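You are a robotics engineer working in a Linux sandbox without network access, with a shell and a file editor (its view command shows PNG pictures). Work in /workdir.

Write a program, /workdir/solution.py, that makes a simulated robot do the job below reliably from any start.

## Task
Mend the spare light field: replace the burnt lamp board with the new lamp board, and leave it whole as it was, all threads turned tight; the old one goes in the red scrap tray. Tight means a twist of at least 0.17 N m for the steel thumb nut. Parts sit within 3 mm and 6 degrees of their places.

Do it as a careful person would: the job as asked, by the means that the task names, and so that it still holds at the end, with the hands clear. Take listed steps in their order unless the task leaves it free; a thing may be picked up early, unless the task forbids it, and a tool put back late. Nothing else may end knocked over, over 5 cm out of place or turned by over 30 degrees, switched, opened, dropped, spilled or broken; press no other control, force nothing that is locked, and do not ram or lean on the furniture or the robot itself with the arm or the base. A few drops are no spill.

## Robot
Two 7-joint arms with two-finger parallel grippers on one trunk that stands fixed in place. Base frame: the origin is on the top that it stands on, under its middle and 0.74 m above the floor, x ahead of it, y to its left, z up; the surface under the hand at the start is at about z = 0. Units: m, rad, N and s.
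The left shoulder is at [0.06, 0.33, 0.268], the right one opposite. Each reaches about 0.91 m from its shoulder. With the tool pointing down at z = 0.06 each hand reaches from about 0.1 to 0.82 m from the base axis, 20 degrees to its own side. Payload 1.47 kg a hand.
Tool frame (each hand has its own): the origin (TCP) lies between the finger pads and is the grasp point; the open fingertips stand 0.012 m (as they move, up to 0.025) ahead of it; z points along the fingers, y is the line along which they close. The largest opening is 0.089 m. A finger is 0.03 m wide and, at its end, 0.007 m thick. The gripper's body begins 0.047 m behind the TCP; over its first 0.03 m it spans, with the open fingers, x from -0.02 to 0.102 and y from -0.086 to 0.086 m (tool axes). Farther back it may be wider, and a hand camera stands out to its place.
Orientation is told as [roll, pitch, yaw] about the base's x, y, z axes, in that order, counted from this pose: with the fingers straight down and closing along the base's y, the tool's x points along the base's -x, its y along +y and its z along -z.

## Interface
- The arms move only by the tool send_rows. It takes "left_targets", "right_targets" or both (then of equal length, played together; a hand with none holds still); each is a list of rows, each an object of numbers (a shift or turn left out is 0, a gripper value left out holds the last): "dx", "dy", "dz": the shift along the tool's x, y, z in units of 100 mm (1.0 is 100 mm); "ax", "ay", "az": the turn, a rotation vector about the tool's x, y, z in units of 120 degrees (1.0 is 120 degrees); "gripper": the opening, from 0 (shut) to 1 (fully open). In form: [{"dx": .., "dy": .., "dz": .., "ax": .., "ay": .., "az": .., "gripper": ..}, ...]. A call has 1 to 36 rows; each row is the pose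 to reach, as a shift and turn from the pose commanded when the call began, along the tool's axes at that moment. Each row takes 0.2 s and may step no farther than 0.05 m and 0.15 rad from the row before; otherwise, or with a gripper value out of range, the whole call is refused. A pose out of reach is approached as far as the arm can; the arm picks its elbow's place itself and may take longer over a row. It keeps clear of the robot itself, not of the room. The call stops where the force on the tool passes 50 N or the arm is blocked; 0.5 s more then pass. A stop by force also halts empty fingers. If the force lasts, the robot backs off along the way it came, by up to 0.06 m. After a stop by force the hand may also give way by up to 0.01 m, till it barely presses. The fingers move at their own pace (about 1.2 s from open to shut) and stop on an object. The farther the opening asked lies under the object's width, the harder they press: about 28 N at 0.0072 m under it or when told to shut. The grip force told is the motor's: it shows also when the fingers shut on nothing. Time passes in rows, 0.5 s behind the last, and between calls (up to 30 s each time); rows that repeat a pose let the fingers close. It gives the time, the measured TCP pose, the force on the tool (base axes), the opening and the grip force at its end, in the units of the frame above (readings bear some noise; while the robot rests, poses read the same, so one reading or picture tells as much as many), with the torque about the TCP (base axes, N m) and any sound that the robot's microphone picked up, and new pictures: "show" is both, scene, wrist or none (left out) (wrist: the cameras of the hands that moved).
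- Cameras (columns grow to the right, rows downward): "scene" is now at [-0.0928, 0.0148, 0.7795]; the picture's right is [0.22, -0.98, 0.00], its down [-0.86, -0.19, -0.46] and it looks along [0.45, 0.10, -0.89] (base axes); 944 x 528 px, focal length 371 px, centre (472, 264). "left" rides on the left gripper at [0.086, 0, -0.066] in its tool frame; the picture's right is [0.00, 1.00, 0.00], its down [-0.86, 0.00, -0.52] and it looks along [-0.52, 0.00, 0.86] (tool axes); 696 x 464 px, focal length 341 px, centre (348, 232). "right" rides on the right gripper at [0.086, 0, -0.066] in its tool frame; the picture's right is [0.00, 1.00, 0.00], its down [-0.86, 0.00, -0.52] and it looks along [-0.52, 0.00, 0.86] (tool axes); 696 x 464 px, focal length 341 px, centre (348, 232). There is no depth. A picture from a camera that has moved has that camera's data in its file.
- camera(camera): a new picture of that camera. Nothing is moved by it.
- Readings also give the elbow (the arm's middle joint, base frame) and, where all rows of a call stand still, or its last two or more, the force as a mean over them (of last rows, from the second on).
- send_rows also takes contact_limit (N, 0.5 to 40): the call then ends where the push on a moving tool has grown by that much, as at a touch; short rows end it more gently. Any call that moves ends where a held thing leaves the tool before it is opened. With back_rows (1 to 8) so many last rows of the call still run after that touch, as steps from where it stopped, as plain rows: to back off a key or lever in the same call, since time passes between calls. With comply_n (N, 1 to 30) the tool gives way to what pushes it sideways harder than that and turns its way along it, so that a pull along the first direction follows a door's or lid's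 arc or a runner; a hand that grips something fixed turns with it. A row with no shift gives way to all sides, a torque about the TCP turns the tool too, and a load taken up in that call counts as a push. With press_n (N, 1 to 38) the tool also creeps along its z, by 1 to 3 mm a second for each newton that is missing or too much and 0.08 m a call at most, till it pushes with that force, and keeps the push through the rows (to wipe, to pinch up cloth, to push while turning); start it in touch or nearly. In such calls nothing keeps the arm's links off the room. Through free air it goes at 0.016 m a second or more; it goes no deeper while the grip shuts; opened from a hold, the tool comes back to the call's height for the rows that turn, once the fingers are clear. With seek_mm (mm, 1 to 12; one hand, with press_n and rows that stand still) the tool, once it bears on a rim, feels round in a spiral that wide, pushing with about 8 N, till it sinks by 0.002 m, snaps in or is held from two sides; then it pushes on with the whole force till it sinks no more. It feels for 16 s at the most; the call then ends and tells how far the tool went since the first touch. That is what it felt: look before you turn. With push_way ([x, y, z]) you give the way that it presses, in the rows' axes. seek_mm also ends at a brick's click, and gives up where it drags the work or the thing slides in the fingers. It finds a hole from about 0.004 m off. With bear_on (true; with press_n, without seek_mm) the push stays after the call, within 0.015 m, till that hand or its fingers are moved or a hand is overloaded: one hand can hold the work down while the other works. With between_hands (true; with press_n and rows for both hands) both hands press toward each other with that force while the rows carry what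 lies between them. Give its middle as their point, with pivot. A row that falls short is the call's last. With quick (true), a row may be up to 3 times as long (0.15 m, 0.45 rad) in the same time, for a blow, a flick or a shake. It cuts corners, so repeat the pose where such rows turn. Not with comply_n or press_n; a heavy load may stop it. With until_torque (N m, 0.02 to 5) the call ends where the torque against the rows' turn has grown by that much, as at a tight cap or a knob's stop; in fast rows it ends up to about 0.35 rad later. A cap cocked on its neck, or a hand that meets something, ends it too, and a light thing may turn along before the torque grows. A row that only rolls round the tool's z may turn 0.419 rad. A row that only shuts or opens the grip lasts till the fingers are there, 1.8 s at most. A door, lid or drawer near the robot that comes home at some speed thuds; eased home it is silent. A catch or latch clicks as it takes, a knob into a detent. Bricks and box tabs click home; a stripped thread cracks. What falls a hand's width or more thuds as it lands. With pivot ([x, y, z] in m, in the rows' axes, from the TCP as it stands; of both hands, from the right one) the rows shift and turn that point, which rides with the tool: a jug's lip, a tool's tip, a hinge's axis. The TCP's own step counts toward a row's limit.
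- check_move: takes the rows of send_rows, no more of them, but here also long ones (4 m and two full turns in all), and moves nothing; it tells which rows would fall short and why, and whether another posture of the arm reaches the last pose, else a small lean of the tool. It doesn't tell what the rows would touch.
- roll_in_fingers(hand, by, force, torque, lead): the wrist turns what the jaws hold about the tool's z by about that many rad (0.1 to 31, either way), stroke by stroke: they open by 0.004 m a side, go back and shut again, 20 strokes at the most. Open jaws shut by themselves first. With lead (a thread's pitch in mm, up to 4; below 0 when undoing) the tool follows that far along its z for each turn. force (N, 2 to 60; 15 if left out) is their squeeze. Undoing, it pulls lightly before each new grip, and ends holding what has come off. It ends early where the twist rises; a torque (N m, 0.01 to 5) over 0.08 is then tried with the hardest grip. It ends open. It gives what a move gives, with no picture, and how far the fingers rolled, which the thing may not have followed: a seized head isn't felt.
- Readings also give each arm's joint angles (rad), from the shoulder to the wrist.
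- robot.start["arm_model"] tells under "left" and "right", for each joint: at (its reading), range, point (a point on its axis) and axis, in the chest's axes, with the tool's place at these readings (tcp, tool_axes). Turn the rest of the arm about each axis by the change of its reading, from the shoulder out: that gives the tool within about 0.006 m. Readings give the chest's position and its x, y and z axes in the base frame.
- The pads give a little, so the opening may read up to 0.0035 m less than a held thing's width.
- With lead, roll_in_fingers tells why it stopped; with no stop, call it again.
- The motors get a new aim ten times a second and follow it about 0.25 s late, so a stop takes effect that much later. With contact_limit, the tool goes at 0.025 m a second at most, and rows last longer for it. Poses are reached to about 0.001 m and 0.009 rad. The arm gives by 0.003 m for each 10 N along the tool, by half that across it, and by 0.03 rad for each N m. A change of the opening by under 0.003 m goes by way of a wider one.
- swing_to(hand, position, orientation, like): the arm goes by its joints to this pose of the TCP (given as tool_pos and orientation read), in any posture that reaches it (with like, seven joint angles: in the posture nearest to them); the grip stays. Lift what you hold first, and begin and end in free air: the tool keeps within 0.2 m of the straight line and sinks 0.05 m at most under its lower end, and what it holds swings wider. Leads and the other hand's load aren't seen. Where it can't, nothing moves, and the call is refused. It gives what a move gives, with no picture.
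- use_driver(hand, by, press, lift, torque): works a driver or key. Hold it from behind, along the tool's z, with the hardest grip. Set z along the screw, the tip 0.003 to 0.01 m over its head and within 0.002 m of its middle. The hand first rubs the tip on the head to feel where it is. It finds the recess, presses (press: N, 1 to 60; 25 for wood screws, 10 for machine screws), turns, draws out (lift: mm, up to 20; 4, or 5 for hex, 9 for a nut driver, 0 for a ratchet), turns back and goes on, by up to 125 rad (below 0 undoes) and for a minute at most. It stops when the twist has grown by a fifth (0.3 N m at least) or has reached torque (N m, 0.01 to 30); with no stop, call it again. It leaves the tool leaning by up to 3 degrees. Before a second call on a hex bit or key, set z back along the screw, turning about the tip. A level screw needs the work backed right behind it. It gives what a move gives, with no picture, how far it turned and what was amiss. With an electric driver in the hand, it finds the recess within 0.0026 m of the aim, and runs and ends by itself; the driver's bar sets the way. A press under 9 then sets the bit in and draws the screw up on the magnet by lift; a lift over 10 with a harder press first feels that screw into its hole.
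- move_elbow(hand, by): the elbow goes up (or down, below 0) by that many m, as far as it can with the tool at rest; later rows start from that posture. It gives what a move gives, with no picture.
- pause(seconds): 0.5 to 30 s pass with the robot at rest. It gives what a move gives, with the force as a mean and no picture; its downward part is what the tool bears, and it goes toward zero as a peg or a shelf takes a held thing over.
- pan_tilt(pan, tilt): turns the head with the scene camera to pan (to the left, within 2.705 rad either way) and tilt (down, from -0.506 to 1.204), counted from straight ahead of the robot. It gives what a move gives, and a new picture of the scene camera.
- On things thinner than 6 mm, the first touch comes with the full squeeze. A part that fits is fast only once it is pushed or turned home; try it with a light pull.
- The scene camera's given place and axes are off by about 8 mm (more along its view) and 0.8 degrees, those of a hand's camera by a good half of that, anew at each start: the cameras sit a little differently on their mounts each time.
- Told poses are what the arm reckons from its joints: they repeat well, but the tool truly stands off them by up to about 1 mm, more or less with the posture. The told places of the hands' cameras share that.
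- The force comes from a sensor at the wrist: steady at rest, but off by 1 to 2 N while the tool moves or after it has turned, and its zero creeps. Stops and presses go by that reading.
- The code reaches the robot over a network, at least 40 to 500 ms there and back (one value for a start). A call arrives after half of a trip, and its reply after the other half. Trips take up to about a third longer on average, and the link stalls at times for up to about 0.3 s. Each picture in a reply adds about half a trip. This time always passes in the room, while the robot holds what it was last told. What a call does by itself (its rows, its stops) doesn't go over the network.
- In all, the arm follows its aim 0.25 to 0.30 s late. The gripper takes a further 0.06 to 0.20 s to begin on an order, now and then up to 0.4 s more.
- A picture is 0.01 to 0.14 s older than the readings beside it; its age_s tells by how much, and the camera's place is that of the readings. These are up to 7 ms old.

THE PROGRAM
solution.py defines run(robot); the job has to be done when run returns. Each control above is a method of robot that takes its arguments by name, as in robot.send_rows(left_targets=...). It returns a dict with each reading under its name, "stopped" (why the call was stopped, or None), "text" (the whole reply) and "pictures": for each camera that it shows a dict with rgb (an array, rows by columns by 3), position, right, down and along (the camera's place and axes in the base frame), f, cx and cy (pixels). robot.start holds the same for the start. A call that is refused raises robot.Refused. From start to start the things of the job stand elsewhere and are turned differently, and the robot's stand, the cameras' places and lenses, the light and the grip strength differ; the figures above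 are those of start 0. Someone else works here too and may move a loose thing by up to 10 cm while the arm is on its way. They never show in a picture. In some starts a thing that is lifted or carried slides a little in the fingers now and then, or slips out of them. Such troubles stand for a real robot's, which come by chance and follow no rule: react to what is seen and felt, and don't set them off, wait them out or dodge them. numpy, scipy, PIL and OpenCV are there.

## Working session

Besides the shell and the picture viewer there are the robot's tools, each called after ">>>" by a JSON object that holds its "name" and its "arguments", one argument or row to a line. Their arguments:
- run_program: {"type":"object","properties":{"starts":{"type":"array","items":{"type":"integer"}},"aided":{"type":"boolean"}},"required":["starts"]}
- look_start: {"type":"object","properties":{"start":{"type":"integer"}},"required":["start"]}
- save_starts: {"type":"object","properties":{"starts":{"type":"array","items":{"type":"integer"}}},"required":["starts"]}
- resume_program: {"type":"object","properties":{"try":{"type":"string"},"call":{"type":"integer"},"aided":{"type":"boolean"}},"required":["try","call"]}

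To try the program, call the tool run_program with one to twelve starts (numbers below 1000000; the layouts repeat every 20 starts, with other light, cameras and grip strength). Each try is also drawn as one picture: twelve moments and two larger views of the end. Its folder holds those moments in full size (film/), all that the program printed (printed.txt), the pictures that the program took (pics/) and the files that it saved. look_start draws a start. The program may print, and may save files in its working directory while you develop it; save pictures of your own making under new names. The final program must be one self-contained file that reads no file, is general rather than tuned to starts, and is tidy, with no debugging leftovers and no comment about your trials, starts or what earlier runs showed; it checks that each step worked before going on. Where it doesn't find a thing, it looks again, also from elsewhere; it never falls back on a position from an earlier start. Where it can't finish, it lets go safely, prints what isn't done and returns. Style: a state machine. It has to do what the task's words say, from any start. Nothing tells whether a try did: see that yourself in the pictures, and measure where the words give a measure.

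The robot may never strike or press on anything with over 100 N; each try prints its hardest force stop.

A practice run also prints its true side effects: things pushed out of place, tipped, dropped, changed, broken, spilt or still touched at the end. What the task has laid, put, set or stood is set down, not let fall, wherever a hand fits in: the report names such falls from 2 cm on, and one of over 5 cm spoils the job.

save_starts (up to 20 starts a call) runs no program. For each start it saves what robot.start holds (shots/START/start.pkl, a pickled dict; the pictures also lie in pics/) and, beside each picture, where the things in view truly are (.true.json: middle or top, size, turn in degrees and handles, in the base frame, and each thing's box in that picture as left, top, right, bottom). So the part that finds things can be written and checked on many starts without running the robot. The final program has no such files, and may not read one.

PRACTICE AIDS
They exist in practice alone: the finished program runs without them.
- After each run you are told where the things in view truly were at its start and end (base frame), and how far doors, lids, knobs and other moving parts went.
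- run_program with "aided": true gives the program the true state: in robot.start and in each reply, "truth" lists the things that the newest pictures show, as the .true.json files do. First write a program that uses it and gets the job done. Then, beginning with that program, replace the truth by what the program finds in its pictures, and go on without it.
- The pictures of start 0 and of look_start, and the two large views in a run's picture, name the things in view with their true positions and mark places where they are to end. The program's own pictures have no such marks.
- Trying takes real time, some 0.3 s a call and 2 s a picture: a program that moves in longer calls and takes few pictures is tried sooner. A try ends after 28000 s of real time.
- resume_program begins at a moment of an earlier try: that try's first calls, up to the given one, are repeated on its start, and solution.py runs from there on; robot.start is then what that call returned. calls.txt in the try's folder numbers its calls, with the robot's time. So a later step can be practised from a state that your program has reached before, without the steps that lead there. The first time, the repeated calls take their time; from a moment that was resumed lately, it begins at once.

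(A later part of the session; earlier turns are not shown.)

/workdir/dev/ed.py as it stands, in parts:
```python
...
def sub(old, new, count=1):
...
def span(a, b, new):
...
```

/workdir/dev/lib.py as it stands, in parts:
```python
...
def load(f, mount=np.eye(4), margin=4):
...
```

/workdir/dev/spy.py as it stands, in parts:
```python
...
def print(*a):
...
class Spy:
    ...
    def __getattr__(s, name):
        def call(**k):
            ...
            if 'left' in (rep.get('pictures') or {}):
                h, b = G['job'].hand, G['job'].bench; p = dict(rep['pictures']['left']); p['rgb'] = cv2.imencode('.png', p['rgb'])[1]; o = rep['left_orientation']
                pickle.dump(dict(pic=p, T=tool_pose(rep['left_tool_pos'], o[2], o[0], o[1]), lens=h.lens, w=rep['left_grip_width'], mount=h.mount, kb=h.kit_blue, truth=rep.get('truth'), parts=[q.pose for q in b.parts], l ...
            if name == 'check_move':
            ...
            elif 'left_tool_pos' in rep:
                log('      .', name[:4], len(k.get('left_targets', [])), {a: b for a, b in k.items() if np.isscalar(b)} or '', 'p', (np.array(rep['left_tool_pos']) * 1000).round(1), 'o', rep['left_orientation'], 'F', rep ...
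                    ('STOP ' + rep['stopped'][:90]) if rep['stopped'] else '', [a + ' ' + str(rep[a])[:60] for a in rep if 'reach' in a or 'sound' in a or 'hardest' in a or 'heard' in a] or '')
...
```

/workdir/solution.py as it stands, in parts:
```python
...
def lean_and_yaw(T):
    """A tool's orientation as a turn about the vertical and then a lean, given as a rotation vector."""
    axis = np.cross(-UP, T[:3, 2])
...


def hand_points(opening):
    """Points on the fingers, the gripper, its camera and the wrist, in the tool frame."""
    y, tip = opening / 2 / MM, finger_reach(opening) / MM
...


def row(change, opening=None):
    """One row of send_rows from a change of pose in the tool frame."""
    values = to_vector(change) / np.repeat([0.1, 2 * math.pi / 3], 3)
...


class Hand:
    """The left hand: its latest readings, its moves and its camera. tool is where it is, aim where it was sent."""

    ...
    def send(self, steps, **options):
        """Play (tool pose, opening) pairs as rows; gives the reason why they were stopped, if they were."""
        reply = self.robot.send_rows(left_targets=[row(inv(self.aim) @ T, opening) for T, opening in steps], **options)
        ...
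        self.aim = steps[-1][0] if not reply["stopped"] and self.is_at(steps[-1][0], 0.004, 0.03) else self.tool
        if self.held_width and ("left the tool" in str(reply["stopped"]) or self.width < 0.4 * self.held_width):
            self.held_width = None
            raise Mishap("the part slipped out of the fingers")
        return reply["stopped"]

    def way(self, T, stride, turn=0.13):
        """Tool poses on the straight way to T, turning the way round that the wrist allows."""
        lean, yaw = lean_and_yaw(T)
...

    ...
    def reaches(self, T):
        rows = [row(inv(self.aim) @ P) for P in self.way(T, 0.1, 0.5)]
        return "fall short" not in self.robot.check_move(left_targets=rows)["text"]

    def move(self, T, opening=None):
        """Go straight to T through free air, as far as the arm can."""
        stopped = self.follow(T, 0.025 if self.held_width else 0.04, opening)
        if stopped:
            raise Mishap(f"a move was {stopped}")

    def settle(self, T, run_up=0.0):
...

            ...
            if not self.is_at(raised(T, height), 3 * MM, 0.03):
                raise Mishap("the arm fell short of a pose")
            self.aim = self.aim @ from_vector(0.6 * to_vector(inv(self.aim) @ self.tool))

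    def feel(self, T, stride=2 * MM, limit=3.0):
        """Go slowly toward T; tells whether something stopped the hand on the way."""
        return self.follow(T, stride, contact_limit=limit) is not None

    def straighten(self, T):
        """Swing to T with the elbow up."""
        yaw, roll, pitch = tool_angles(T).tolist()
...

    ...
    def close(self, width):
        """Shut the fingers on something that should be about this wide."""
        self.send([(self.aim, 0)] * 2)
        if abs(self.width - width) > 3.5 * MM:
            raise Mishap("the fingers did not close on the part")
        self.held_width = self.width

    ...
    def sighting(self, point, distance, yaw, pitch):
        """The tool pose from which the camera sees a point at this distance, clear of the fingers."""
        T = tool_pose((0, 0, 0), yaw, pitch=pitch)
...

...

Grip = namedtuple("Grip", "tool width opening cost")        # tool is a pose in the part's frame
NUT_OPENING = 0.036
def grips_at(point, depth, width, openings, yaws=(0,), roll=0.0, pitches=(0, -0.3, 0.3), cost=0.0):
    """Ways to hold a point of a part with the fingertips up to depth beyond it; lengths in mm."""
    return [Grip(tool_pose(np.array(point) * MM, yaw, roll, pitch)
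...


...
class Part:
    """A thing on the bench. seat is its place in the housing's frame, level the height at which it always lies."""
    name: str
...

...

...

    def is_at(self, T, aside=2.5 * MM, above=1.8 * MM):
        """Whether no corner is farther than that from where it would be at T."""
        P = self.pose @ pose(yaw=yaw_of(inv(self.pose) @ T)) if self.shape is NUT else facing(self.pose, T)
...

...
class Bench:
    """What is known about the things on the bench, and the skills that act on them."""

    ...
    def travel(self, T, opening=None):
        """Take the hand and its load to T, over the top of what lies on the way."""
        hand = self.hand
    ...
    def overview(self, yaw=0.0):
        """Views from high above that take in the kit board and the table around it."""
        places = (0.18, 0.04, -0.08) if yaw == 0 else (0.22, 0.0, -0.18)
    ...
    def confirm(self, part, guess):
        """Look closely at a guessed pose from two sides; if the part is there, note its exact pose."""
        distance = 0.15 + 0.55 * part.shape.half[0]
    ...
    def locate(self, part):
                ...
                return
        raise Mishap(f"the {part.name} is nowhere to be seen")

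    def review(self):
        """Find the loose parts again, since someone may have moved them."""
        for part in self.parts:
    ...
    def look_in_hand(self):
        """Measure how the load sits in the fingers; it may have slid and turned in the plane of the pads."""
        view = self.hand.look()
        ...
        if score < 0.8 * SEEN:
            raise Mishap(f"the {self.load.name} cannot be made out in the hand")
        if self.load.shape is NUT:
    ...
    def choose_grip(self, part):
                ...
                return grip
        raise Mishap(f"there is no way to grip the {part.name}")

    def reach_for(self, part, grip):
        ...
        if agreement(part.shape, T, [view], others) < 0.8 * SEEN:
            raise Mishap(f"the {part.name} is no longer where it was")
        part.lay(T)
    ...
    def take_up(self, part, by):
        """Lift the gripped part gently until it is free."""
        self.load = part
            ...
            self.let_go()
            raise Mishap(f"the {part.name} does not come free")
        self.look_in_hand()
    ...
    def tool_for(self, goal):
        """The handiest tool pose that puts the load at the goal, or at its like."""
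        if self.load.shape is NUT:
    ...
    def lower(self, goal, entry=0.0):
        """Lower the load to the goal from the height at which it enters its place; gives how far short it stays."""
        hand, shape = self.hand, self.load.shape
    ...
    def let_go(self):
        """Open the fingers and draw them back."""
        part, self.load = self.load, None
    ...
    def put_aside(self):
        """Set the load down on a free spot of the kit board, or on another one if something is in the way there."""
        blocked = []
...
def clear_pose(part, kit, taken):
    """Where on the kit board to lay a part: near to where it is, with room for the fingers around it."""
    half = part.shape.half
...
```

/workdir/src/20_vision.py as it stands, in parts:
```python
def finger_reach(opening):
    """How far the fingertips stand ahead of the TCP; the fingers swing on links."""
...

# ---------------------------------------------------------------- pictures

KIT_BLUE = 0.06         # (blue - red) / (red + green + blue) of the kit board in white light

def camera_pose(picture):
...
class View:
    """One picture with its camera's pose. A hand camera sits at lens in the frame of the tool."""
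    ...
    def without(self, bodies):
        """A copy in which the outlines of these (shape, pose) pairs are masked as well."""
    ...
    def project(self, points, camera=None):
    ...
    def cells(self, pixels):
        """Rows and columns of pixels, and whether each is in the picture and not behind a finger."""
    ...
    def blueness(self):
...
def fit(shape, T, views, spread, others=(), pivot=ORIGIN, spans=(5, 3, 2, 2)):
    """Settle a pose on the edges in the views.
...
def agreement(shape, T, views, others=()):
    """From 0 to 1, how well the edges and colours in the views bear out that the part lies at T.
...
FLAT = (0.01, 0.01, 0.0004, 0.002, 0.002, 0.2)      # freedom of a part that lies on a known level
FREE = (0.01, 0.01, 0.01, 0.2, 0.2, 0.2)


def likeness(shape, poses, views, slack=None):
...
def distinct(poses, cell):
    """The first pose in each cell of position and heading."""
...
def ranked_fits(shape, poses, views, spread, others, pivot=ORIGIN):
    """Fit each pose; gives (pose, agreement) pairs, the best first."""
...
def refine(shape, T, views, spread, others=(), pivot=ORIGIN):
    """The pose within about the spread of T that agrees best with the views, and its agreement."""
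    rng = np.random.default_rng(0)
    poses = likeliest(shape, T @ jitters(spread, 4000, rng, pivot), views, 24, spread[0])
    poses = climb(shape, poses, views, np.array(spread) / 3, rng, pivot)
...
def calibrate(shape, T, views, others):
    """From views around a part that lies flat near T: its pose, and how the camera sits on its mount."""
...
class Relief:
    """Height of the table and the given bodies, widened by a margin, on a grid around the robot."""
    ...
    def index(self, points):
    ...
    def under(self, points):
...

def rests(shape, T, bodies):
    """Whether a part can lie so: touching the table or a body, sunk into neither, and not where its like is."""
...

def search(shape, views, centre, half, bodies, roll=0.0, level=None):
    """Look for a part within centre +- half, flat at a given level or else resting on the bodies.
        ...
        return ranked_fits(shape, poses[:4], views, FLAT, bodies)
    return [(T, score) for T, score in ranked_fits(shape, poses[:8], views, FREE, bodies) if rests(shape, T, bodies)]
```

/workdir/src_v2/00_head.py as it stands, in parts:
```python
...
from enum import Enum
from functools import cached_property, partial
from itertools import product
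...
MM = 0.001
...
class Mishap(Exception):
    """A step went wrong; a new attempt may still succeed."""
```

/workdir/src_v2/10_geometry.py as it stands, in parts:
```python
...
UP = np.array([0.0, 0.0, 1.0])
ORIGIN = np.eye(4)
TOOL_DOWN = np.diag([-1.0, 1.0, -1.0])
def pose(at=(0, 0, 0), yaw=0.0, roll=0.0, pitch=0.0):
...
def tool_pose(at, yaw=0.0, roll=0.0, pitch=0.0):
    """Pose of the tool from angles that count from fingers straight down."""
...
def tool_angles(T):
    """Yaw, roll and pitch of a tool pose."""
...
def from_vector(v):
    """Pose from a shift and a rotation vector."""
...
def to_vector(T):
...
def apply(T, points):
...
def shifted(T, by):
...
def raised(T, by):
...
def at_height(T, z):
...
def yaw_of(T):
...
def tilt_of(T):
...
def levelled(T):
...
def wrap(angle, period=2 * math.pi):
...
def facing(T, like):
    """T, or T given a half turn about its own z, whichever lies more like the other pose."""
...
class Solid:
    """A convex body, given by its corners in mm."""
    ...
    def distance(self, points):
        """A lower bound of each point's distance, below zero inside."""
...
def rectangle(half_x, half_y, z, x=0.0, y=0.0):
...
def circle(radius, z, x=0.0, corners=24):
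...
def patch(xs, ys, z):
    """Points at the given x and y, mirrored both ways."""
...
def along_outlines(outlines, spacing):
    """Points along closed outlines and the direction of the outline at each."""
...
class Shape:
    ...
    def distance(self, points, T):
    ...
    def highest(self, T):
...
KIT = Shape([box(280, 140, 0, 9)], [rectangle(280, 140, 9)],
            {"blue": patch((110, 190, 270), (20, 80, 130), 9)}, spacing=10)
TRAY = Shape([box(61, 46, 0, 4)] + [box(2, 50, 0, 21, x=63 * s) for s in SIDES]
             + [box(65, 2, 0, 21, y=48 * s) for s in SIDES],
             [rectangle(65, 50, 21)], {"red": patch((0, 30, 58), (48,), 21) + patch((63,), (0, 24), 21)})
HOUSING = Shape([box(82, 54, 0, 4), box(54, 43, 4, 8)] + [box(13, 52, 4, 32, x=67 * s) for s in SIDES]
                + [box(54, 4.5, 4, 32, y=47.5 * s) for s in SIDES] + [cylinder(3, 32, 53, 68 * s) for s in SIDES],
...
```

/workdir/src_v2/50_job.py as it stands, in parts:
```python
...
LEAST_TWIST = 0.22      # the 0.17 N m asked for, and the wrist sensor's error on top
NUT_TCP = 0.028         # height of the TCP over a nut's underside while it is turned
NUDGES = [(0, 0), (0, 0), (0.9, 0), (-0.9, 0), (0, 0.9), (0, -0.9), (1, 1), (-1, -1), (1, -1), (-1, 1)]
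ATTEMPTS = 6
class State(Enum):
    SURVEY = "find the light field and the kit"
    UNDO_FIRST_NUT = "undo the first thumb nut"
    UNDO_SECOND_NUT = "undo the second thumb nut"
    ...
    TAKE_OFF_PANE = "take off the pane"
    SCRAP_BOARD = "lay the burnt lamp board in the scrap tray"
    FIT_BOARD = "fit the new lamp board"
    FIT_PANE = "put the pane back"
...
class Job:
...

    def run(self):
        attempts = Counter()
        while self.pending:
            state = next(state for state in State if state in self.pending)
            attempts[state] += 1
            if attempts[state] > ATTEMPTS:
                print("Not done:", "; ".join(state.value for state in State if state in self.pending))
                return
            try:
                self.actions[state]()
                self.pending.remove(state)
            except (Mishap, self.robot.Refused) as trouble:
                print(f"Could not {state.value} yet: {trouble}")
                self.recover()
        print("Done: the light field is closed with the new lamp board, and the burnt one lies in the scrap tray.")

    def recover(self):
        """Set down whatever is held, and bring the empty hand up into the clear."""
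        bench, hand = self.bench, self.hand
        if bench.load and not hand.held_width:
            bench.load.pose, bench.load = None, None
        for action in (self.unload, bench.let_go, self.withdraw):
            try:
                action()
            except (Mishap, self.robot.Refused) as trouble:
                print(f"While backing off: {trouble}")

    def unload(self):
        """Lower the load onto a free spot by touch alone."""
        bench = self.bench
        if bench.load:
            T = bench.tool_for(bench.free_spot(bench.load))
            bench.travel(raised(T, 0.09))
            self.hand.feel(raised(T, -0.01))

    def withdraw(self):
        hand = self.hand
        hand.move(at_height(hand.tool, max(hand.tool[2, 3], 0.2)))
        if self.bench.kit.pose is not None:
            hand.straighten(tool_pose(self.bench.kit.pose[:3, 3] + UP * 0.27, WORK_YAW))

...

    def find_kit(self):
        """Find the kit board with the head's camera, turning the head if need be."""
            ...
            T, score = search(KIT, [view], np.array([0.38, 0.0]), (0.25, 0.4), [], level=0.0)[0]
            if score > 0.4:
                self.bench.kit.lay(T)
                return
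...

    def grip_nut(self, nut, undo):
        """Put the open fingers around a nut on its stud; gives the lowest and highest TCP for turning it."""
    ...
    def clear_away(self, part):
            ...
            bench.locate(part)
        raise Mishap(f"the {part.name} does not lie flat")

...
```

```bash
cd /workdir && grep -h "refine2 red" runs/013_start8/log.txt | cut -c1-120; python - <<'E'
exec(open('dev/ed.py').read())
# ---- vision: shared random source, clearance
sub("FREE = (0.01, 0.01, 0.01, 0.2, 0.2, 0.2)\n","FREE = (0.01, 0.01, 0.01, 0.2, 0.2, 0.2)\nRANDOM = np.random.default_rng(0)\n")
s=open('src/20_vision.py').read()
s=s.replace("    rng = np.random.default_rng(0)\n","").replace("rng.","RANDOM.").replace(", rng","")
open('src/20_vision.py','w').write(s)
span("def rests(shape, T, bodies):","def search(",'''def clearance(shape, T, bodies):
    """The least distance between a part and the bodies."""
    return min([np.inf] + [min(other.distance(apply(T, shape.surface), P).min(),
                               shape.distance(apply(P, other.surface), T).min()) for other, P in bodies])


def rests(shape, T, bodies, slack):
    """Whether a part can lie so: touching the table or a body, sunk into neither, and not where its like is."""
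    points = apply(T, shape.surface)
    sunk = min([shape.lowest(T)] + [other.distance(points, P).min() for other, P in bodies]) < -slack
    afloat = min(shape.lowest(T), clearance(shape, T, bodies)) > slack
    likes = [other.middle(P) for other, P in bodies if np.allclose(other.half, shape.half)]
    return not sunk and not afloat and all(norm(like - shape.middle(T)) > 0.012 for like in likes)


''')
sub("    return [(T, score) for T, score in ranked_fits(shape, poses[:8], views, FREE, bodies) if rests(shape, T, bodies)]",
    "    fits = ranked_fits(shape, poses[:8], views, FREE, bodies)\n    return [(T, score) for T, score in fits if rests(shape, T, bodies, 5 * MM)]")
sub("from functools import cached_property, partial","from functools import cached_property, lru_cache, partial")
E
cat > src/30_hand.py <<'E'


# ---------------------------------------------------------------- the working hand

FULL_OPENING = 0.089
NUT_WIDTH, NUT_OPENING = 0.024, 0.036
NUT_FLAT = math.pi / 6                      # turn from one flat of a nut to the next
STROKE = 10 * NUT_FLAT                      # how far the wrist turns a nut with one grip
THREAD_LEAD = MM / (2 * math.pi)            # rise of a nut for each rad
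WORK_YAW = math.pi / 2


def lean_and_yaw(T):
    """A tool's orientation as a turn about the vertical and then a lean, given as a rotation vector."""
    axis = np.cross(-UP, T[:3, 2])
    lean = axis / max(norm(axis), 1e-9) * math.atan2(norm(axis), -T[2, 2])
    return lean, yaw_of(cv2.Rodrigues(-lean)[0] @ T[:3, :3] @ TOOL_DOWN)


@lru_cache(maxsize=None)
def hand_points(opening):
    """Points on the fingers, the gripper, its camera and the wrist, in the tool frame."""
    y, tip = opening / 2 / MM, finger_reach(opening) / MM
    fingers = [rectangle(15, half, tip - back, y=s * (y + half))
               for s in SIDES for back, half in ((0, 3.5), (5, 3.5), (10, 7), (20, 7), (32, 7))]
    body = [rectangle(20, y + 25, tip - 46), rectangle(20, 55 + 0.7 * y, -50)]
    body += [rectangle(45, 25, z, x=65) for z in (-47, -95)] + [circle(58, z) for z in (-110, -170, -230, -290)]
    return np.vstack([along_outlines(fingers, 3)[0], along_outlines(body, 10)[0]])


def row(change, opening=None):
    """One row of send_rows from a change of pose in the tool frame."""
    values = to_vector(change) / np.repeat([0.1, 2 * math.pi / 3], 3)
    entries = dict(zip(("dx", "dy", "dz", "ax", "ay", "az"), values.tolist()))
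    return entries if opening is None else dict(entries, gripper=opening / FULL_OPENING)


class Hand:
    """The left hand: its latest readings, its moves and its camera. tool is where it is, aim where it was sent."""

    def __init__(self, robot):
        self.robot = robot
        self.shoulder = robot.start["arm_model"]["left"]["point"][0]
        self.mount, self.kit_blue = ORIGIN, KIT_BLUE
        self.held_width = None
        self.note(robot.start)
        self.aim = self.tool
        self.lens = inv(self.tool) @ camera_pose(robot.start["pictures"]["left"])

    def note(self, reply):
        roll, pitch, yaw = reply["left_orientation"]
        self.tool = tool_pose(reply["left_tool_pos"], yaw, roll, pitch)
        self.joints = reply["left_joint angles"]
        wound = self.middle_yaw(self.tool) + self.joints[6]
        self.yaw = wound + wrap(lean_and_yaw(self.tool)[1] - wound)
        self.width = reply["left_grip_width"]
        self.twist = reply["left_torque"][2]
        self.pictures = reply.get("pictures")

    def middle_yaw(self, T):
        """The tool's yaw near T with the wrist in the middle of its range."""
        return math.pi + math.atan2(T[1, 3] - self.shoulder[1], T[0, 3] - self.shoulder[0])

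    def is_at(self, T, distance, angle):
        error = to_vector(inv(self.tool) @ T)
        return norm(error[:3]) < distance and norm(error[3:]) < angle

    def is_contorted(self):
        """Whether the arm, which picks its elbow's place itself, has wound its upper arm far round."""
        return abs(self.joints[2]) > 1.3

    def send(self, steps, **options):
        """Play (tool pose, opening) pairs as rows; gives the reason why they were stopped, if they were."""
        reply = self.robot.send_rows(left_targets=[row(inv(self.aim) @ T, opening) for T, opening in steps], **options)
        self.note(reply)
        self.aim = steps[-1][0] if not reply["stopped"] and self.is_at(steps[-1][0], 0.004, 0.03) else self.tool
        if self.held_width and ("left the tool" in str(reply["stopped"]) or self.width < 0.4 * self.held_width):
            self.held_width = None
            raise Mishap("the part slipped out of the fingers")
        return reply["stopped"]

    def way(self, T, stride, turn=0.13):
        """Tool poses on the straight way to T, turning the way round that the wrist allows."""
        (lean, yaw), (lean_now, yaw_now), middle = lean_and_yaw(T), lean_and_yaw(self.aim), self.middle_yaw(T)
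        start = np.r_[self.aim[:3, 3], lean_now, self.yaw + wrap(yaw_now - self.yaw)]
        change = np.r_[T[:3, 3], lean, middle + wrap(yaw - middle)] - start
        if abs(wrap(change[6])) < 0.2:
            change[6] = wrap(change[6])
        count = max(1, math.ceil(norm(change[:3]) / stride), math.ceil(norm(change[3:]) / turn))
        states = start + np.outer(np.arange(1, count + 1) / count, change)
        return [from_vector(state[:6]) @ tool_pose((0, 0, 0), state[6]) for state in states]

    def follow(self, T, stride, opening=None, **options):
        poses = self.way(T, stride)
        for first in range(0, len(poses), 36):
            stopped = self.send([(P, opening) for P in poses[first:first + 36]], **options)
            if self.aim is self.tool:
                return stopped
        return None

    def reaches(self, T):
        rows = [row(inv(self.aim) @ P) for P in self.way(T, 0.1, 0.5)]
        return "fall short" not in self.robot.check_move(left_targets=rows)["text"]

    def move(self, T, opening=None):
        """Go straight to T through free air, as far as the arm can."""
        stopped = self.follow(T, 0.025 if self.held_width else 0.04, opening)
        if stopped:
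            raise Mishap(f"a move was {stopped}")

    def settle(self, T, run_up=6 * MM):
        """Come down to T as exactly as the arm can, in three stages that each take out what the last one missed."""
        for height in (run_up, run_up / 2, 0):
            self.move(raised(T, height))
            if not self.is_at(raised(T, height), 3 * MM, 0.03):
                raise Mishap("the arm fell short of a pose")
            self.aim = self.aim @ from_vector(0.6 * to_vector(inv(self.aim) @ self.tool))

    def feel(self, T, stride=2 * MM, limit=3.0):
        """Go slowly toward T; tells whether something stopped the hand on the way."""
        return self.follow(T, stride, contact_limit=limit) is not None

    def straighten(self, T):
        """Swing to T with the elbow up."""
        yaw, roll, pitch = tool_angles(T).tolist()
        middle = self.middle_yaw(T)
        self.note(self.robot.swing_to(hand="left", position=T[:3, 3].tolist(), orientation=[roll, pitch, yaw],
                                      like=[math.pi - middle, -0.4, 0.0, 2.2, 0.0, 1.3, yaw - middle]))
        self.aim = self.tool

    def open(self, opening):
        self.held_width = None
        for _ in range(3):
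            self.send([(self.aim, opening)] * 2)
            if self.width > opening - 3 * MM:
                return

    def close(self, width):
        """Shut the fingers on something that should be about this wide."""
        self.send([(self.aim, 0)] * 2)
        if abs(self.width - width) > 3.5 * MM:
            raise Mishap("the fingers did not close on the part")
        self.held_width = self.width

    def stroke(self, start, turn, heights, hold=False, **options):
        """Grip a nut with the tool at start, and turn it about the vertical, following the thread.

        The TCP stays between the two heights. Unless told to hold, the fingers then open and turn back.
        Tells whether the stroke was cut short.
        """
        def at(yaw, turned):
            return at_height(start @ pose(yaw=-yaw), np.clip(start[2, 3] + THREAD_LEAD * turned, *heights))

        steps = [(at(yaw, yaw), 0) for yaw in np.linspace(0, turn, 14)]
        if not hold:
            steps += [(at(yaw, turn), NUT_OPENING) for yaw in np.linspace(turn, 0, 14)]
        return self.send(steps, **options) is not None or self.aim is self.tool

    def sighting(self, point, distance, yaw, pitch):
        """The tool pose from which the camera sees a point at this distance, clear of the fingers."""
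        T = tool_pose((0, 0, 0), yaw, pitch=pitch)
        return shifted(T, point - apply(T @ self.lens, np.array([0, -0.2, 1]) * distance))

    def look(self):
        self.send([(self.aim, None)], show="wrist")
        return View(self.pictures["left"], self.tool, self.lens, self.width, self.kit_blue).mounted(self.mount)
E
cat > src/40_bench.py <<'E'


# ---------------------------------------------------------------- parts and ways to hold them

Grip = namedtuple("Grip", "tool width opening cost")        # tool is a pose in the part's frame
PITCHES = (-0.53, 1.05)     # how far the tool can lean close to the bench, toward its camera and away from it


def grips_at(point, depth, width, openings, yaws=(0,), roll=0.0, pitches=(0, -0.3, 0.3), cost=0.0):
    """Ways to hold a point of a part with the fingertips up to depth beyond it; lengths in mm."""
    return [Grip(tool_pose(np.array(point) * MM, yaw, roll, pitch)
                 @ pose((aside * MM, 0, (depth - back) * MM - finger_reach(width * MM)), flip),
                 width * MM, opening * MM,
                 cost + 0.5 * (pitch != 0) + 0.1 * back + 0.05 * abs(aside) + 0.05 * (openings[0] - opening))
            for yaw, pitch, opening, back, aside, flip
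            in product(yaws, pitches, openings, (0, 2, 4, 6), (0, -4, 4, -7, 7, -10, 10), (0, math.pi))]


def pitch_for(in_hand, tilt):
    """The tool's pitch that comes nearest to giving a held nut this tilt, and by how much it misses."""
    middle = np.mean(PITCHES)
    wanted = middle + wrap(tilt - math.atan2(-in_hand[0, 2], -in_hand[2, 2]) - middle)
    pitch = np.clip(wanted, *PITCHES)
    return pitch, abs(wanted - pitch)


def resting_tilt(in_hand):
    """How to set down a held nut: upright if the hand can lean that far, else on its side or upside down."""
    return min((0, math.pi / 2, -math.pi / 2, math.pi), key=lambda tilt: abs(tilt) + 5 * pitch_for(in_hand, tilt)[1])


def for_righting(grip):
    """A nut's grip with the cost added of how far from upright, and how high, it would have to let the nut go."""
    tilt = resting_tilt(inv(grip.tool))
    pitch, miss = pitch_for(inv(grip.tool), tilt)
    T = tool_pose((0, 0, 0), pitch=pitch)
    fall = max(0, NUT.lowest(T @ inv(grip.tool)) - apply(T, hand_points(grip.width))[:, 2].min())
    return grip._replace(cost=grip.cost + 4 * abs(tilt) + 8 * miss + 0.15 * fall / MM)


NUT_GRIPS = [for_righting(grip) for grip in
             grips_at((0, 0, 9), 6, 24, (36, 29), yaws=np.arange(6) * NUT_FLAT, pitches=(0, math.pi))
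             + grips_at((0, 0, 9), 5, 24, (36, 29), pitches=np.arange(1, 24) * math.pi / 12)]
FRAME_GRIPS = [grip for x, y, _ in patch((34,), (48.45,), 0)
               for grip in grips_at((x, y, 14.3), 5, 7, (20,), roll=-math.copysign(0.17, y))]
PANE_GRIPS = [grip for s in SIDES for grip in grips_at((0, 63 * s, 10), 5.5, 6, (19,))]
BOARD_GRIPS = grips_at((0, 0, 12), 6.5, 14, (28,)) + grips_at((0, 0, 12), 6.5, 22, (34,), (math.pi / 2,), cost=0.6)


@dataclass(eq=False)
class Part:
    """A thing on the bench."""
    name: str
    shape: Shape
    grips: list = None
    seat: np.ndarray = None         # its place in the housing's frame
    level: float = None             # the height at which it lies, if it is never lifted
    pose: np.ndarray = None         # None while it is not known
    last_seen: np.ndarray = None    # where its middle was when it went missing
    views: list = None              # in which it was last found

    def lay(self, T):
        """Note where it lies. A nut has no heading, so it gets one that keeps its y axis level."""
        if self.shape is NUT:
            heading, tilt = math.atan2(T[1, 2], T[0, 2]), tilt_of(T)
            if math.sin(tilt) < 0.12:
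                heading, tilt = WORK_YAW, math.pi * round(tilt / math.pi)
            self.pose = pose(NUT.middle(T), heading, pitch=tilt) @ pose(-UP * NUT.height / 2)
        else:
            T = T if self.level is None else at_height(levelled(T), self.level)
            self.pose = facing(levelled(T) if tilt_of(T) < 0.015 else T, pose(yaw=WORK_YAW))

    def lose(self):
        self.last_seen, self.pose = self.shape.middle(self.pose), None

    def is_at(self, T, aside, above):
        """Whether no corner is farther than that from where it would be at T."""
        P = self.pose @ pose(yaw=yaw_of(inv(self.pose) @ T)) if self.shape is NUT else facing(self.pose, T)
        errors = apply(P, self.shape.corners) - apply(T, self.shape.corners)
        return norm(errors[:, :2], axis=1).max() < aside and np.abs(errors[:, 2]).max() < above


# ---------------------------------------------------------------- finding and handling parts

KIT_TOP = 0.009
SEEN = 0.36             # agreement from which a part counts as seen
HEADROOM = 0.015        # between the hand or its load and what they pass over
PADS = pose((0, 0, 0.019))                                      # where the fingers hold a part, in the tool frame
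IN_HAND = np.array([0.003, 0.0005, 0.005, 0.04, 0.1, 0.012])    # how it may shift and turn there
OVERTURNED = pose((0, 0, 0.018), roll=math.pi)                  # a nut the other way up, its head in the same place
LEAFLET_SPACE = Solid([(400 * s, y, z) for s in SIDES for y, z in ((-158, 0), (-350, 265), (-600, 265), (-600, 0))])


def along_sight(shape, T, view, gripped):
    """A small held part's pose, moved a little along the line of sight to where the pads took it.

    One picture tells the direction of a small thing far better than its distance.
    """
    sight, across = shape.middle(T) - view.camera[:3, 3], view.tool[:3, 0]
    off = (shape.middle(gripped) - shape.middle(T)) @ across
    return shifted(T, sight * off / (sight @ across)) if shape.half[0] < 0.05 and abs(off) < 2.2 * MM else T


def clear_place(part, kit, taken):
    """Where on the kit board to lay a part: near to where it is, with room for the fingers around it."""
    half = part.shape.half
    u, v = (np.arange(-reach, reach, 0.005) for reach in KIT.half - half - (0.02 if part.shape is NUT else 0))
    spots = np.array(list(product(u, v, [KIT_TOP])))
    room = np.full(len(spots), 0.03 if part.shape is NUT else 0.02)
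    for shape, T in taken:
        corners = apply(inv(kit) @ T, shape.corners)[:, :2]
        apart = np.maximum(corners.min(axis=0) - spots[:, :2], spots[:, :2] - corners.max(axis=0)) - half
        room = np.minimum(room, apart.max(axis=1))
    way = norm(apply(kit, spots)[:, :2] - part.pose[:2, 3], axis=1)
    return kit @ pose(spots[np.argmax(30 * room - way)])


class Bench:
    """What is known about the things on the bench, and the skills that act on them."""

    def __init__(self, hand):
        self.hand = hand
        self.kit = Part("kit board", KIT, level=0.0)
        self.tray = Part("scrap tray", TRAY, level=KIT_TOP)
        self.housing = Part("housing", HOUSING, level=KIT_TOP)
        self.burnt = Part("burnt lamp board", BURNT_BOARD, BOARD_GRIPS, pose((0, 0, 0.008)))
        self.new = Part("new lamp board", NEW_BOARD, BOARD_GRIPS, pose((0, 0, 0.008)))
        self.pane = Part("pane", PANE, PANE_GRIPS, pose((0, 0, 0.032)))
        self.frame = Part("frame", FRAME, FRAME_GRIPS, pose((0, 0, 0.035)))
        self.nuts = [Part("thumb nut", NUT, NUT_GRIPS, pose((0.068 * s, 0, 0.041))) for s in SIDES]
        self.parts = [self.kit, self.tray, self.housing, self.burnt, self.new, self.pane, self.frame, *self.nuts]
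        self.load = self.in_hand = self.as_gripped = None
        self.opening = FULL_OPENING

    def bodies(self, *but):
        return [(part.shape, part.pose) for part in self.parts
                if part.pose is not None and part not in (self.load, *but)]

    def seat(self, part):
        return self.housing.pose @ part.seat

    def seated(self, part, above=1.8 * MM):
        return part.seat is not None and part.pose is not None and part.is_at(self.seat(part), 2.7 * MM, above)

    def on_field(self, part):
        """Whether the part is in its place on the light field, though a nut need not be screwed down."""
        return self.seated(part, above=0.009)

    def lies_free(self, part):
        """Whether the part lies right way up on the kit board or the table, and touches no other."""
        return (tilt_of(part.pose) < 0.25 and part.pose[2, 3] < KIT_TOP + 2.5 * MM
                and clearance(part.shape, part.pose, self.bodies(part, self.kit)) > MM)

    # -- moving about

    def has_room(self, T, opening, *but):
        """Whether the hand at T touches nothing, nor comes where the leaflet leans back behind the kit board."""
        points = apply(T, hand_points(opening))
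        room = [points[:, 2], LEAFLET_SPACE.distance(apply(inv(self.kit.pose), points))]
        return np.min(room + [shape.distance(points, P) for shape, P in self.bodies(*but)]) > 0.3 * MM

    def withdraw(self):
        """Bring the empty hand high over the kit board, and the arm into its upright posture."""
        hand, home = self.hand, tool_pose(self.kit.pose[:3, 3] + UP * 0.27, WORK_YAW)
        hand.move(at_height(hand.aim, max(hand.aim[2, 3], 0.15)))
        hand.move(home)
        hand.straighten(home)

    def travel(self, T, opening=None):
        """Take the hand and its load to T, over the top of what lies on the way."""
        hand = self.hand
        points = hand_points(max(hand.width, opening or 0))
        if self.load:
            points = np.vstack([points, apply(self.in_hand, self.load.shape.surface)])
        elif hand.is_contorted():
            self.withdraw()
        relief = Relief(self.bodies(), margin=0.012)
        height = 0
        for P in [hand.tool] + hand.way(T, 0.01, 0.08):
            swept = apply(P, points)
            height = max(height, P[2, 3] + HEADROOM + (relief.under(swept) - swept[:, 2]).max())
        if hand.tool[2, 3] < height - 2 * MM:
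            hand.move(at_height(hand.aim, height))
        if T[2, 3] < height - 2 * MM:
            hand.move(at_height(T, height), opening)
        hand.move(T, opening)

    # -- looking

    def view_from(self, point, distance, yaw, pitch):
        self.travel(self.hand.sighting(point, distance, yaw, pitch), FULL_OPENING)
        return self.hand.look()

    def two_views(self, point, distance):
        return [self.view_from(point, distance, WORK_YAW, pitch) for pitch in (0.34, -0.12)]

    def overview(self, yaw=0.0):
        """Views from high above that take in the kit board and the table around it."""
        places = (0.18, 0.04, -0.08) if yaw == 0 else (0.22, 0.0, -0.18)
        return [self.view_from(apply(self.kit.pose, (u, 0, 0)), 0.38, yaw, 0.34) for u in places]

    def outlooks(self, part):
        """Views in which to look for a missing part, with the middle and half size of the area to search."""
        if part.last_seen is not None:
            yield self.two_views(part.last_seen * (1, 1, 0), 0.28), part.last_seen, (0.12, 0.12)
        for yaw in (0.0, WORK_YAW):
            yield self.overview(yaw), *self.surroundings()

    def surroundings(self):
        return apply(self.kit.pose, (0, 0.045, 0)), (0.22, 0.4)

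    def confirm(self, part, guess):
        """Look closely at a guessed pose from two sides; if the part is there, note its exact pose."""
        shape, others = part.shape, self.bodies(part)
        views = self.two_views(shape.middle(guess), 0.15 + 0.55 * shape.half[0])
        spread = (0.004, 0.004, 0.003, 0.06, 0.06, 0.06) if part.level is None else (0.004, 0.004, 1e-4, MM, MM, 0.05)
        fits = [refine(shape, guess, views, spread, others)]
        if shape is NUT:
            fits.append(refine(shape, fits[0][0] @ OVERTURNED, views, spread, others))
        for T, score in sorted(fits, key=lambda found: -found[1]):
            if score > SEEN and rests(shape, T, others, 3 * MM):
                part.lay(T)
                part.views = views
                return True
        return False

    def spot(self, part, views, centre, half):
        """Search the views for a part, on its seat too, and confirm the likeliest poses; tells whether one held."""
        shape, bodies = part.shape, self.bodies(part)
        found = []
        if part.seat is not None:
            found = [refine(shape, raised(self.seat(part), 3 * MM), views, (MM, MM, 0.004, 0.05, 0.05, 0.02), bodies)]
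        views = [view.without(bodies) for view in views]
        for roll in shape.rolls:
            found += search(shape, views, centre, half, bodies, roll, part.level)
        poses = [T for T, score in sorted(found, key=lambda guess: -guess[1]) if score > 0.6 * SEEN]
        return bool(poses) and any(self.confirm(part, guess) for guess in distinct(np.array(poses), 0.02)[:3])

    def locate(self, part):
        """Find a part: where it was left, else near there, else anywhere on and around the kit board."""
        if part.pose is not None:
            if self.confirm(part, part.pose):
                return
            part.lose()
        if not any(self.spot(part, *outlook) for outlook in self.outlooks(part)):
            raise Mishap(f"the {part.name} is nowhere to be seen")

    def review(self):
        """Find the loose parts again, since someone may have moved them."""
        for part in self.parts:
            if part.grips and not self.on_field(part):
                self.locate(part)

    def locate_field(self):
        """Find the light field by its topmost layer and its studs; all that is mounted on it goes along."""
        mounted = [self.housing] + [part for part in self.parts if self.on_field(part)]
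        top = next(part for part in (self.frame, self.pane, self.housing) if part in mounted)
        before = top.pose
        in_place = self.confirm(top, before)
        if not in_place:
            T, score = search(top.shape, self.overview(), before[:3, 3], (0.12, 0.12), [], level=before[2, 3])[0]
            top.lay(T if score > SEEN else before)
        change = levelled(top.pose) @ inv(levelled(at_height(before, top.pose[2, 3])))
        for part in mounted:
            part.pose = part.pose if part is top else change @ part.pose
        if not in_place:
            raise Mishap("the light field is no longer where it was")
        if top is not self.housing and not all(nut in mounted for nut in self.nuts):
            self.housing.lay(fit(HOUSING, self.housing.pose, top.views, (MM, MM, 1e-5, 1e-4, 1e-4, 0.01),
                                 self.bodies(self.housing), spans=(4, 2, 2)))

    def look_in_hand(self):
        """Measure how the load sits in the fingers; it may have slid and turned in the plane of the pads."""
        view, shape = self.hand.look(), self.load.shape
        slid = to_vector(inv(PADS) @ self.in_hand @ inv(self.as_gripped) @ PADS) * (1, 0, 1, 0, 1, 0)
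        guess = PADS @ from_vector(slid) @ inv(PADS) @ self.as_gripped
        for spread in (IN_HAND, IN_HAND * (1.5, 2, 1.5, 4, 4, 2)):
            T, score = refine(shape, view.tool @ guess, [view], spread, self.bodies(), inv(guess) @ PADS)
            if score > 1.3 * SEEN:
                break
        if score < 0.8 * SEEN:
            raise Mishap(f"the {self.load.name} cannot be made out in the hand")
        self.load.pose = along_sight(shape, T, view, view.tool @ self.as_gripped)
        self.in_hand = inv(view.tool) @ self.load.pose

    # -- picking and placing

    def choose_grip(self, part):
        """The handiest grip for which the hand has room and which the arm reaches."""
        def awkwardness(grip):
            T = part.pose @ grip.tool
            lean, yaw = lean_and_yaw(T)
            return grip.cost + 2 * lean @ lean + 0.1 * abs(wrap(yaw - WORK_YAW)) - 2 * T[0, 3] + 0.1 * T[1, 3]

        out_of_reach = []
        for grip in sorted((grip for grip in part.grips if (part.pose @ grip.tool)[2, 2] < -0.45), key=awkwardness):
            T = part.pose @ grip.tool
            if any(np.allclose(T[:3, :3], turn) for turn in out_of_reach):
                continue
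            if self.has_room(T, grip.opening) and self.has_room(T, grip.width, part):
                if self.hand.reaches(T):
                    return grip
                out_of_reach.append(T[:3, :3])
        raise Mishap(f"there is no way to grip the {part.name}")

    def reach_for(self, part, grip):
        """Put the open fingers around a located part, with a last look on the way."""
        hand, others = self.hand, self.bodies(part)
        self.opening = grip.opening
        self.travel(part.pose @ grip.tool @ pose(-UP * 0.028), grip.opening)
        view = hand.look()
        T = fit(part.shape, part.pose, part.views + [view], (MM, MM, MM, 0.02, 0.02, 0.02), others)
        if agreement(part.shape, T, [view], others) < 0.7 * SEEN:
            raise Mishap(f"the {part.name} is no longer where it was")
        part.lay(T)
        goal = facing(part.pose, T) @ grip.tool
        hand.settle(goal @ pose(-UP * 0.016))
        hand.feel(goal, 3 * MM, 4.0)
        if not hand.is_at(goal, 2.5 * MM, 0.05):
            raise Mishap(f"the fingers did not get around the {part.name}")

    def take_up(self, part, by):
        """Lift the gripped part gently until it is free."""
        self.load = part
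        self.in_hand = self.as_gripped = inv(self.hand.tool) @ part.pose
        top = raised(self.hand.aim, by)
        if all(self.hand.feel(top, limit=limit) for limit in (4.0, 4.0, 6.0)):
            self.let_go()
            raise Mishap(f"the {part.name} does not come free")
        self.look_in_hand()

    def pick(self, part):
        """Take a located part into the hand."""
        grip = self.choose_grip(part)
        self.reach_for(part, grip)
        self.hand.close(grip.width)
        self.take_up(part, 0.028)

    def tool_for(self, goal):
        """The handiest tool pose that puts the load at the goal, or at its like."""
        if self.load.shape is NUT:
            T = tool_pose((0, 0, 0), WORK_YAW, pitch=pitch_for(self.in_hand, math.atan2(goal[1, 2], goal[2, 2]))[0])
            return shifted(T, NUT.middle(goal) - NUT.middle(T @ self.in_hand))
        return min((goal @ pose(yaw=yaw) @ inv(self.in_hand) for yaw in (0, math.pi)),
                   key=lambda T: abs(wrap(lean_and_yaw(T)[1] - WORK_YAW)))

    def lower(self, goal, entry=0.0):
        """Lower the load to the goal from the height at which it enters its place; gives how far short it stays."""
        hand, shape = self.hand, self.load.shape
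        self.travel(self.tool_for(raised(goal, entry + HEADROOM)))
        self.look_in_hand()
        if entry:
            hand.settle(self.tool_for(raised(goal, entry + 3 * MM)))
        end = self.tool_for(raised(goal, -2 * MM))
        if hand.feel(end) and hand.tool[2, 3] > end[2, 3] + 4.5 * MM:
            hand.feel(end, limit=6.0)
        self.look_in_hand()
        return shape.highest(self.load.pose) - shape.highest(goal)

    def let_go(self):
        """Open the fingers and draw them back."""
        part, self.load = self.load, None
        self.hand.open(self.opening)
        if part:
            part.lay(self.hand.tool @ self.in_hand)
        self.hand.move(self.hand.aim @ pose(-UP * 0.025))

    def free_spot(self, blocked=()):
        """A pose for the load on the kit board that is clear, and leaves room for the covers still to come off."""
        part = self.load
        taken = self.bodies(self.kit) + [(part.shape, T) for T in blocked]
        if part.shape is not NUT:
            return clear_place(part, self.kit.pose, taken)
        for cover in filter(self.on_field, (self.frame, self.pane)):
            taken.append((cover.shape, clear_place(cover, self.kit.pose, taken)))
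        T = self.tool_for(pose(clear_place(part, self.kit.pose, taken)[:3, 3], WORK_YAW, pitch=resting_tilt(self.in_hand)))
        lowest = min(NUT.lowest(T @ self.in_hand), apply(T, hand_points(NUT_WIDTH))[:, 2].min())
        return raised(T @ self.in_hand, KIT_TOP - lowest)

    def put_aside(self):
        """Set the load down on a free spot of the kit board, or on another one if something is in the way there."""
        blocked = []
        while True:
            spot = self.free_spot(blocked)
            if self.lower(spot) < 2.7 * MM or len(blocked) == 2:
                break
            blocked.append(spot)
            self.hand.move(raised(self.hand.aim, 0.035))
        self.let_go()

    def lay_free(self, part):
        """See to it that a located part lies right way up and by itself. A nut is righted a quarter turn at a time."""
        for _ in range(4):
            if not self.lies_free(part):
                self.pick(part)
                self.put_aside()
                self.locate(part)
        if not self.lies_free(part):
            raise Mishap(f"the {part.name} does not lie flat")
E
python - <<'E'
s=open('/workdir/src/50_job.py').read()
a=s.index("    def run(self):"); b=s.index("    def find_kit(self):"); c=s.index("    def grip_nut(self, nut, undo):")
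s=s[:a]+'''    def run(self):
        attempts = Counter()
        while self.pending:
            state = next(state for state in State if state in self.pending)
            attempts[state] += 1
            if attempts[state] > ATTEMPTS:
                print("Not done:", "; ".join(state.value for state in State if state in self.pending))
                return
            if self.attempt(self.actions[state], state.value):
                self.pending.remove(state)
            else:
                self.recover()
        print("Done: the light field is closed with the new lamp board, and the burnt one lies in the scrap tray.")

    def attempt(self, action, aim):
        """Run an action; tells whether it worked."""
        try:
            action()
        except (Mishap, self.robot.Refused, ValueError, cv2.error) as trouble:
            print(f"Could not {aim} yet: {trouble}")
            return False
        return True

    def recover(self):
        """Set down whatever is held, by touch alone, and bring the empty hand up into the clear."""
        bench, hand = self.bench, self.hand
        if bench.load and not hand.held_width:
            bench.load.pose = hand.tool @ bench.in_hand
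            bench.load.lose()
            bench.load = None
        if bench.load:
            self.attempt(lambda: bench.travel(raised(bench.tool_for(bench.free_spot()), 0.09)), "reach a free spot")
            self.attempt(lambda: hand.feel(at_height(hand.aim, KIT_TOP)), "set the part down")
        self.attempt(bench.let_go, "let go")
        if bench.kit.pose is not None:
            self.attempt(bench.withdraw, "withdraw the hand")

    # -- finding the work

    def survey(self):
        bench, hand = self.bench, self.hand
        for part in bench.parts:
            part.pose = None
        self.find_kit()
        self.park_right_arm()
        bench.withdraw()
        views = bench.overview()
        rows, columns, clear = views[1].cells(views[1].project(apply(bench.kit.pose, KIT.spots * (0.8, 0.7, 1))))
        hand.kit_blue = np.median(views[1].blueness[rows, columns][clear])
        for view in views:
            view.kit_blue = hand.kit_blue
        level = KIT_TOP + bench.frame.seat[2, 3]
        frame, score = search(FRAME, views[1:2], bench.kit.pose[:3, 3], (0.2, 0.35), [], level=level)[0]
        if score < 0.5 * SEEN:
            raise Mishap("the light field is nowhere to be seen")
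        self.calibrate(at_height(levelled(frame), level))
        for view in views:
            view.mounted(hand.mount)
        bench.kit.lay(search(KIT, views, bench.kit.pose[:3, 3], (0.04, 0.04), [], level=0.0)[0][0])
        for part in (bench.tray, bench.new):
            if not bench.spot(part, views, *bench.surroundings()):
                bench.locate(part)

'''+s[b:c]+'''    # -- taking apart

    def grip_nut(self, nut, turn):
        """Put the open fingers around a nut on its stud, ready to turn it that far; gives the tool's pose."""
        yaw = round(self.hand.middle_yaw(nut.pose) / NUT_FLAT) * NUT_FLAT - turn / 2
        nut.lay(levelled(nut.pose))
        self.bench.reach_for(nut, Grip(tool_pose(UP * NUT_TCP, yaw - WORK_YAW), NUT_WIDTH, NUT_OPENING, 0))
        return tool_pose(nut.pose[:3, 3] + UP * NUT_TCP, yaw)

    def turn_nut(self, nut, turn, strokes, hold=False, **options):
        """Turn a located nut on its stud stroke by stroke, and perhaps hold on to it; tells whether it was stopped."""
        start = self.grip_nut(nut, turn)
        lowest = self.bench.seat(nut)[2, 3] + NUT_TCP
        return any(self.hand.stroke(raised(start, count * turn * THREAD_LEAD), turn, (lowest, lowest + THREAD),
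                                    hold and count == strokes - 1, **options) for count in range(strokes))

    def undo(self, nut):
        bench, hand = self.bench, self.hand
        if bench.on_field(nut):
            bench.review()
            bench.locate_field()
        bench.locate(nut)
        if bench.on_field(nut):
            to_go = bench.seat(nut)[2, 3] + THREAD - nut.pose[2, 3]
            if self.turn_nut(nut, STROKE, max(2, math.ceil(to_go / (STROKE * THREAD_LEAD) + 0.7)), hold=True):
                raise Mishap("the hand was stopped while it turned the nut")
            hand.close(NUT_WIDTH)
            nut.lay(pose(hand.tool[:3, 3] - UP * NUT_TCP))
            bench.take_up(nut, 0.02)
            bench.put_aside()
            bench.locate(nut)
        bench.lay_free(nut)

    def take_off(self, cover):
        bench = self.bench
        if bench.on_field(cover):
            bench.review()
            bench.locate_field()
        else:
            bench.locate(cover)
        bench.lay_free(cover)

    def is_scrapped(self):
        """Look whether the burnt board lies on the floor of the tray."""
        bench = self.bench
        bench.locate(bench.burnt)
        return bench.burnt.is_at(raised(bench.tray.pose, TRAY_FLOOR), aside=0.008, above=3 * MM)

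    def scrap(self):
        bench = self.bench
        if self.is_scrapped():
            return
        bench.locate(bench.tray)
        bench.pick(bench.burnt)
        if bench.lower(raised(bench.tray.pose, TRAY_FLOOR)) > 5 * MM:
            raise Mishap("the burnt lamp board did not reach the tray's floor")
        bench.let_go()
        if not self.is_scrapped():
            raise Mishap("the burnt lamp board does not lie in the tray")

    # -- putting together

    def mount(self, part, short=0.0):
        """Put a part on its seat, or that much short of it."""
        bench, hand = self.bench, self.hand
        bench.locate(part)
        if bench.seated(part, above=short + 1.8 * MM):
            return
        bench.lay_free(part)
        bench.locate_field()
        goal = raised(bench.seat(part), short)
        entry = BOARD_RIM if part is bench.new else STUD_TOP - part.seat[2, 3] - short
        bench.pick(part)
        for nudge in NUDGES:
            if not bench.has_room(bench.tool_for(raised(goal, 2 * MM)), bench.opening):
                raise Mishap(f"the {part.name} sits badly in the hand")
            bench.lower(goal @ pose(np.r_[nudge, 0] * MM), entry)
            if part.is_at(goal, 3.5 * MM, max(3 * MM, entry - 9 * MM)):
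                break
            hand.feel(raised(hand.tool, goal[2, 3] + entry + 4 * MM - part.shape.lowest(part.pose)), limit=6.0)
        else:
            raise Mishap(f"the {part.name} does not go into its place")
        bench.let_go()
        part.lay(goal)
        bench.locate(part)
        if not bench.seated(part, above=short + 1.8 * MM):
            raise Mishap(f"the {part.name} does not sit in its place")

    def fasten(self, nut):
        bench = self.bench
        self.mount(nut, short=THREAD)
        before = nut.pose[2, 3]
        stopped = self.turn_nut(nut, -STROKE, 11, until_torque=0.12)
        bench.let_go()
        bench.locate_field()
        nut.lay(bench.seat(nut))
        bench.locate(nut)
        if not bench.seated(nut):
            if stopped and bench.on_field(nut) and nut.pose[2, 3] > before - MM:
                self.turn_nut(nut, STROKE, 2)
            raise Mishap("the nut did not run down its thread")
        self.pull_tight(nut)

    def pull_tight(self, nut):
        """Turn a run-down nut on in small steps until the wrist measures enough twist."""
        hand = self.hand
        self.grip_nut(nut, -2 * NUT_FLAT)
        rest, most = hand.twist, 0.0
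        hand.close(NUT_WIDTH)
        for _ in range(25):
            hand.send([(hand.aim @ pose(yaw=0.05), None)])
            most = max(most, hand.twist - rest)
            if most >= FIRM_TWIST:
                break
        self.bench.let_go()
        if most < LEAST_TWIST:
            raise Mishap(f"the nut took a twist of only {most:.2f} N m")

    def check(self):
        """Look over the finished work with the hand clear."""
        bench = self.bench
        bench.locate(bench.tray)
        if not self.is_scrapped():
            self.pending.add(State.SCRAP_BOARD)
            raise Mishap("the burnt lamp board has left the tray")
        bench.locate_field()
        for nut, state in zip(bench.nuts, (State.FASTEN_FIRST_NUT, State.FASTEN_SECOND_NUT)):
            bench.locate(nut)
            if not bench.seated(nut):
                self.pending.add(state)
                raise Mishap("a nut is not down on the frame")
        bench.withdraw()


def run(robot):
    Job(robot).run()
'''
s=s.replace("NUT_TCP = 0.028 ","BOARD_RIM = 0.008       # height at which a board enters its seat\nTRAY_FLOOR = 0.004\nNUT_TCP = 0.028 ").replace("            if score > 0.4:\n","            if score > 0.7 * SEEN:\n")
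open('/workdir/src/50_job.py','w').write(s)
E
cd /workdir && python - <<'E'
import time; t=time.time()
exec(open('/workdir/dev/lib.py').read()); print('import',time.time()-t,len(NUT_GRIPS))
r=[]
for f in sorted(glob.glob('/workdir/shots/*/start.pkl')):
    d=pickle.load(open(f,'rb')); v=View(d['pictures']['scene'])
    T,q=search(KIT,[v],np.array([0.38,0.0]),(0.25,0.4),[],level=0.0)[0]
    r.append('%s (%.0f %.0f) %.2f'%(f.split('/')[-2],*(T[:2,3]*1000),q))
print('; '.join(r))
E
```

```text
  58.2 #27    refine2 red scrap [ 274.3 -105.5   20. ] y89.8 t0.1 ERR [-0.7 -0.5 -0. ] y-90.0 t0 q0.69
 456.0 #209    refine2 red scrap [ 274.3 -107.4   19.6] y89.8 t0.1 ERR [-0.7 -2.4 -0.4] y-90.0 t0 q0.72
1011.6 #516    refine2 red scrap [ 274.7 -107.2   19.5] y89.8 t0.0 ERR [-0.3 -2.2 -0.5] y-90.0 t0 q0.70
import 1.142329216003418 3920
0 (299 32) 0.47; 1 (296 38) 0.47; 10 (354 -36) 0.67; 11 (283 54) 0.51; 12 (352 100) 0.65; 13 (280 -12) 0.50; 14 (290 -20) 0.69; 15 (341 -41) 0.39; 16 (319 -17) 0.49; 17 (326 88) 0.40; 18 (300 43) 0.78; 19 (288 46) 0.67; 2 (348 5) 0.47; 3 (319 60) 0.42; 4 (287 35) 0.44; 5 (360 95) 0.74; 6 (300 58) 0.43; 7 (305 55) 0.60; 8 (336 94) 0.39; 9 (308 42) 0.39
```

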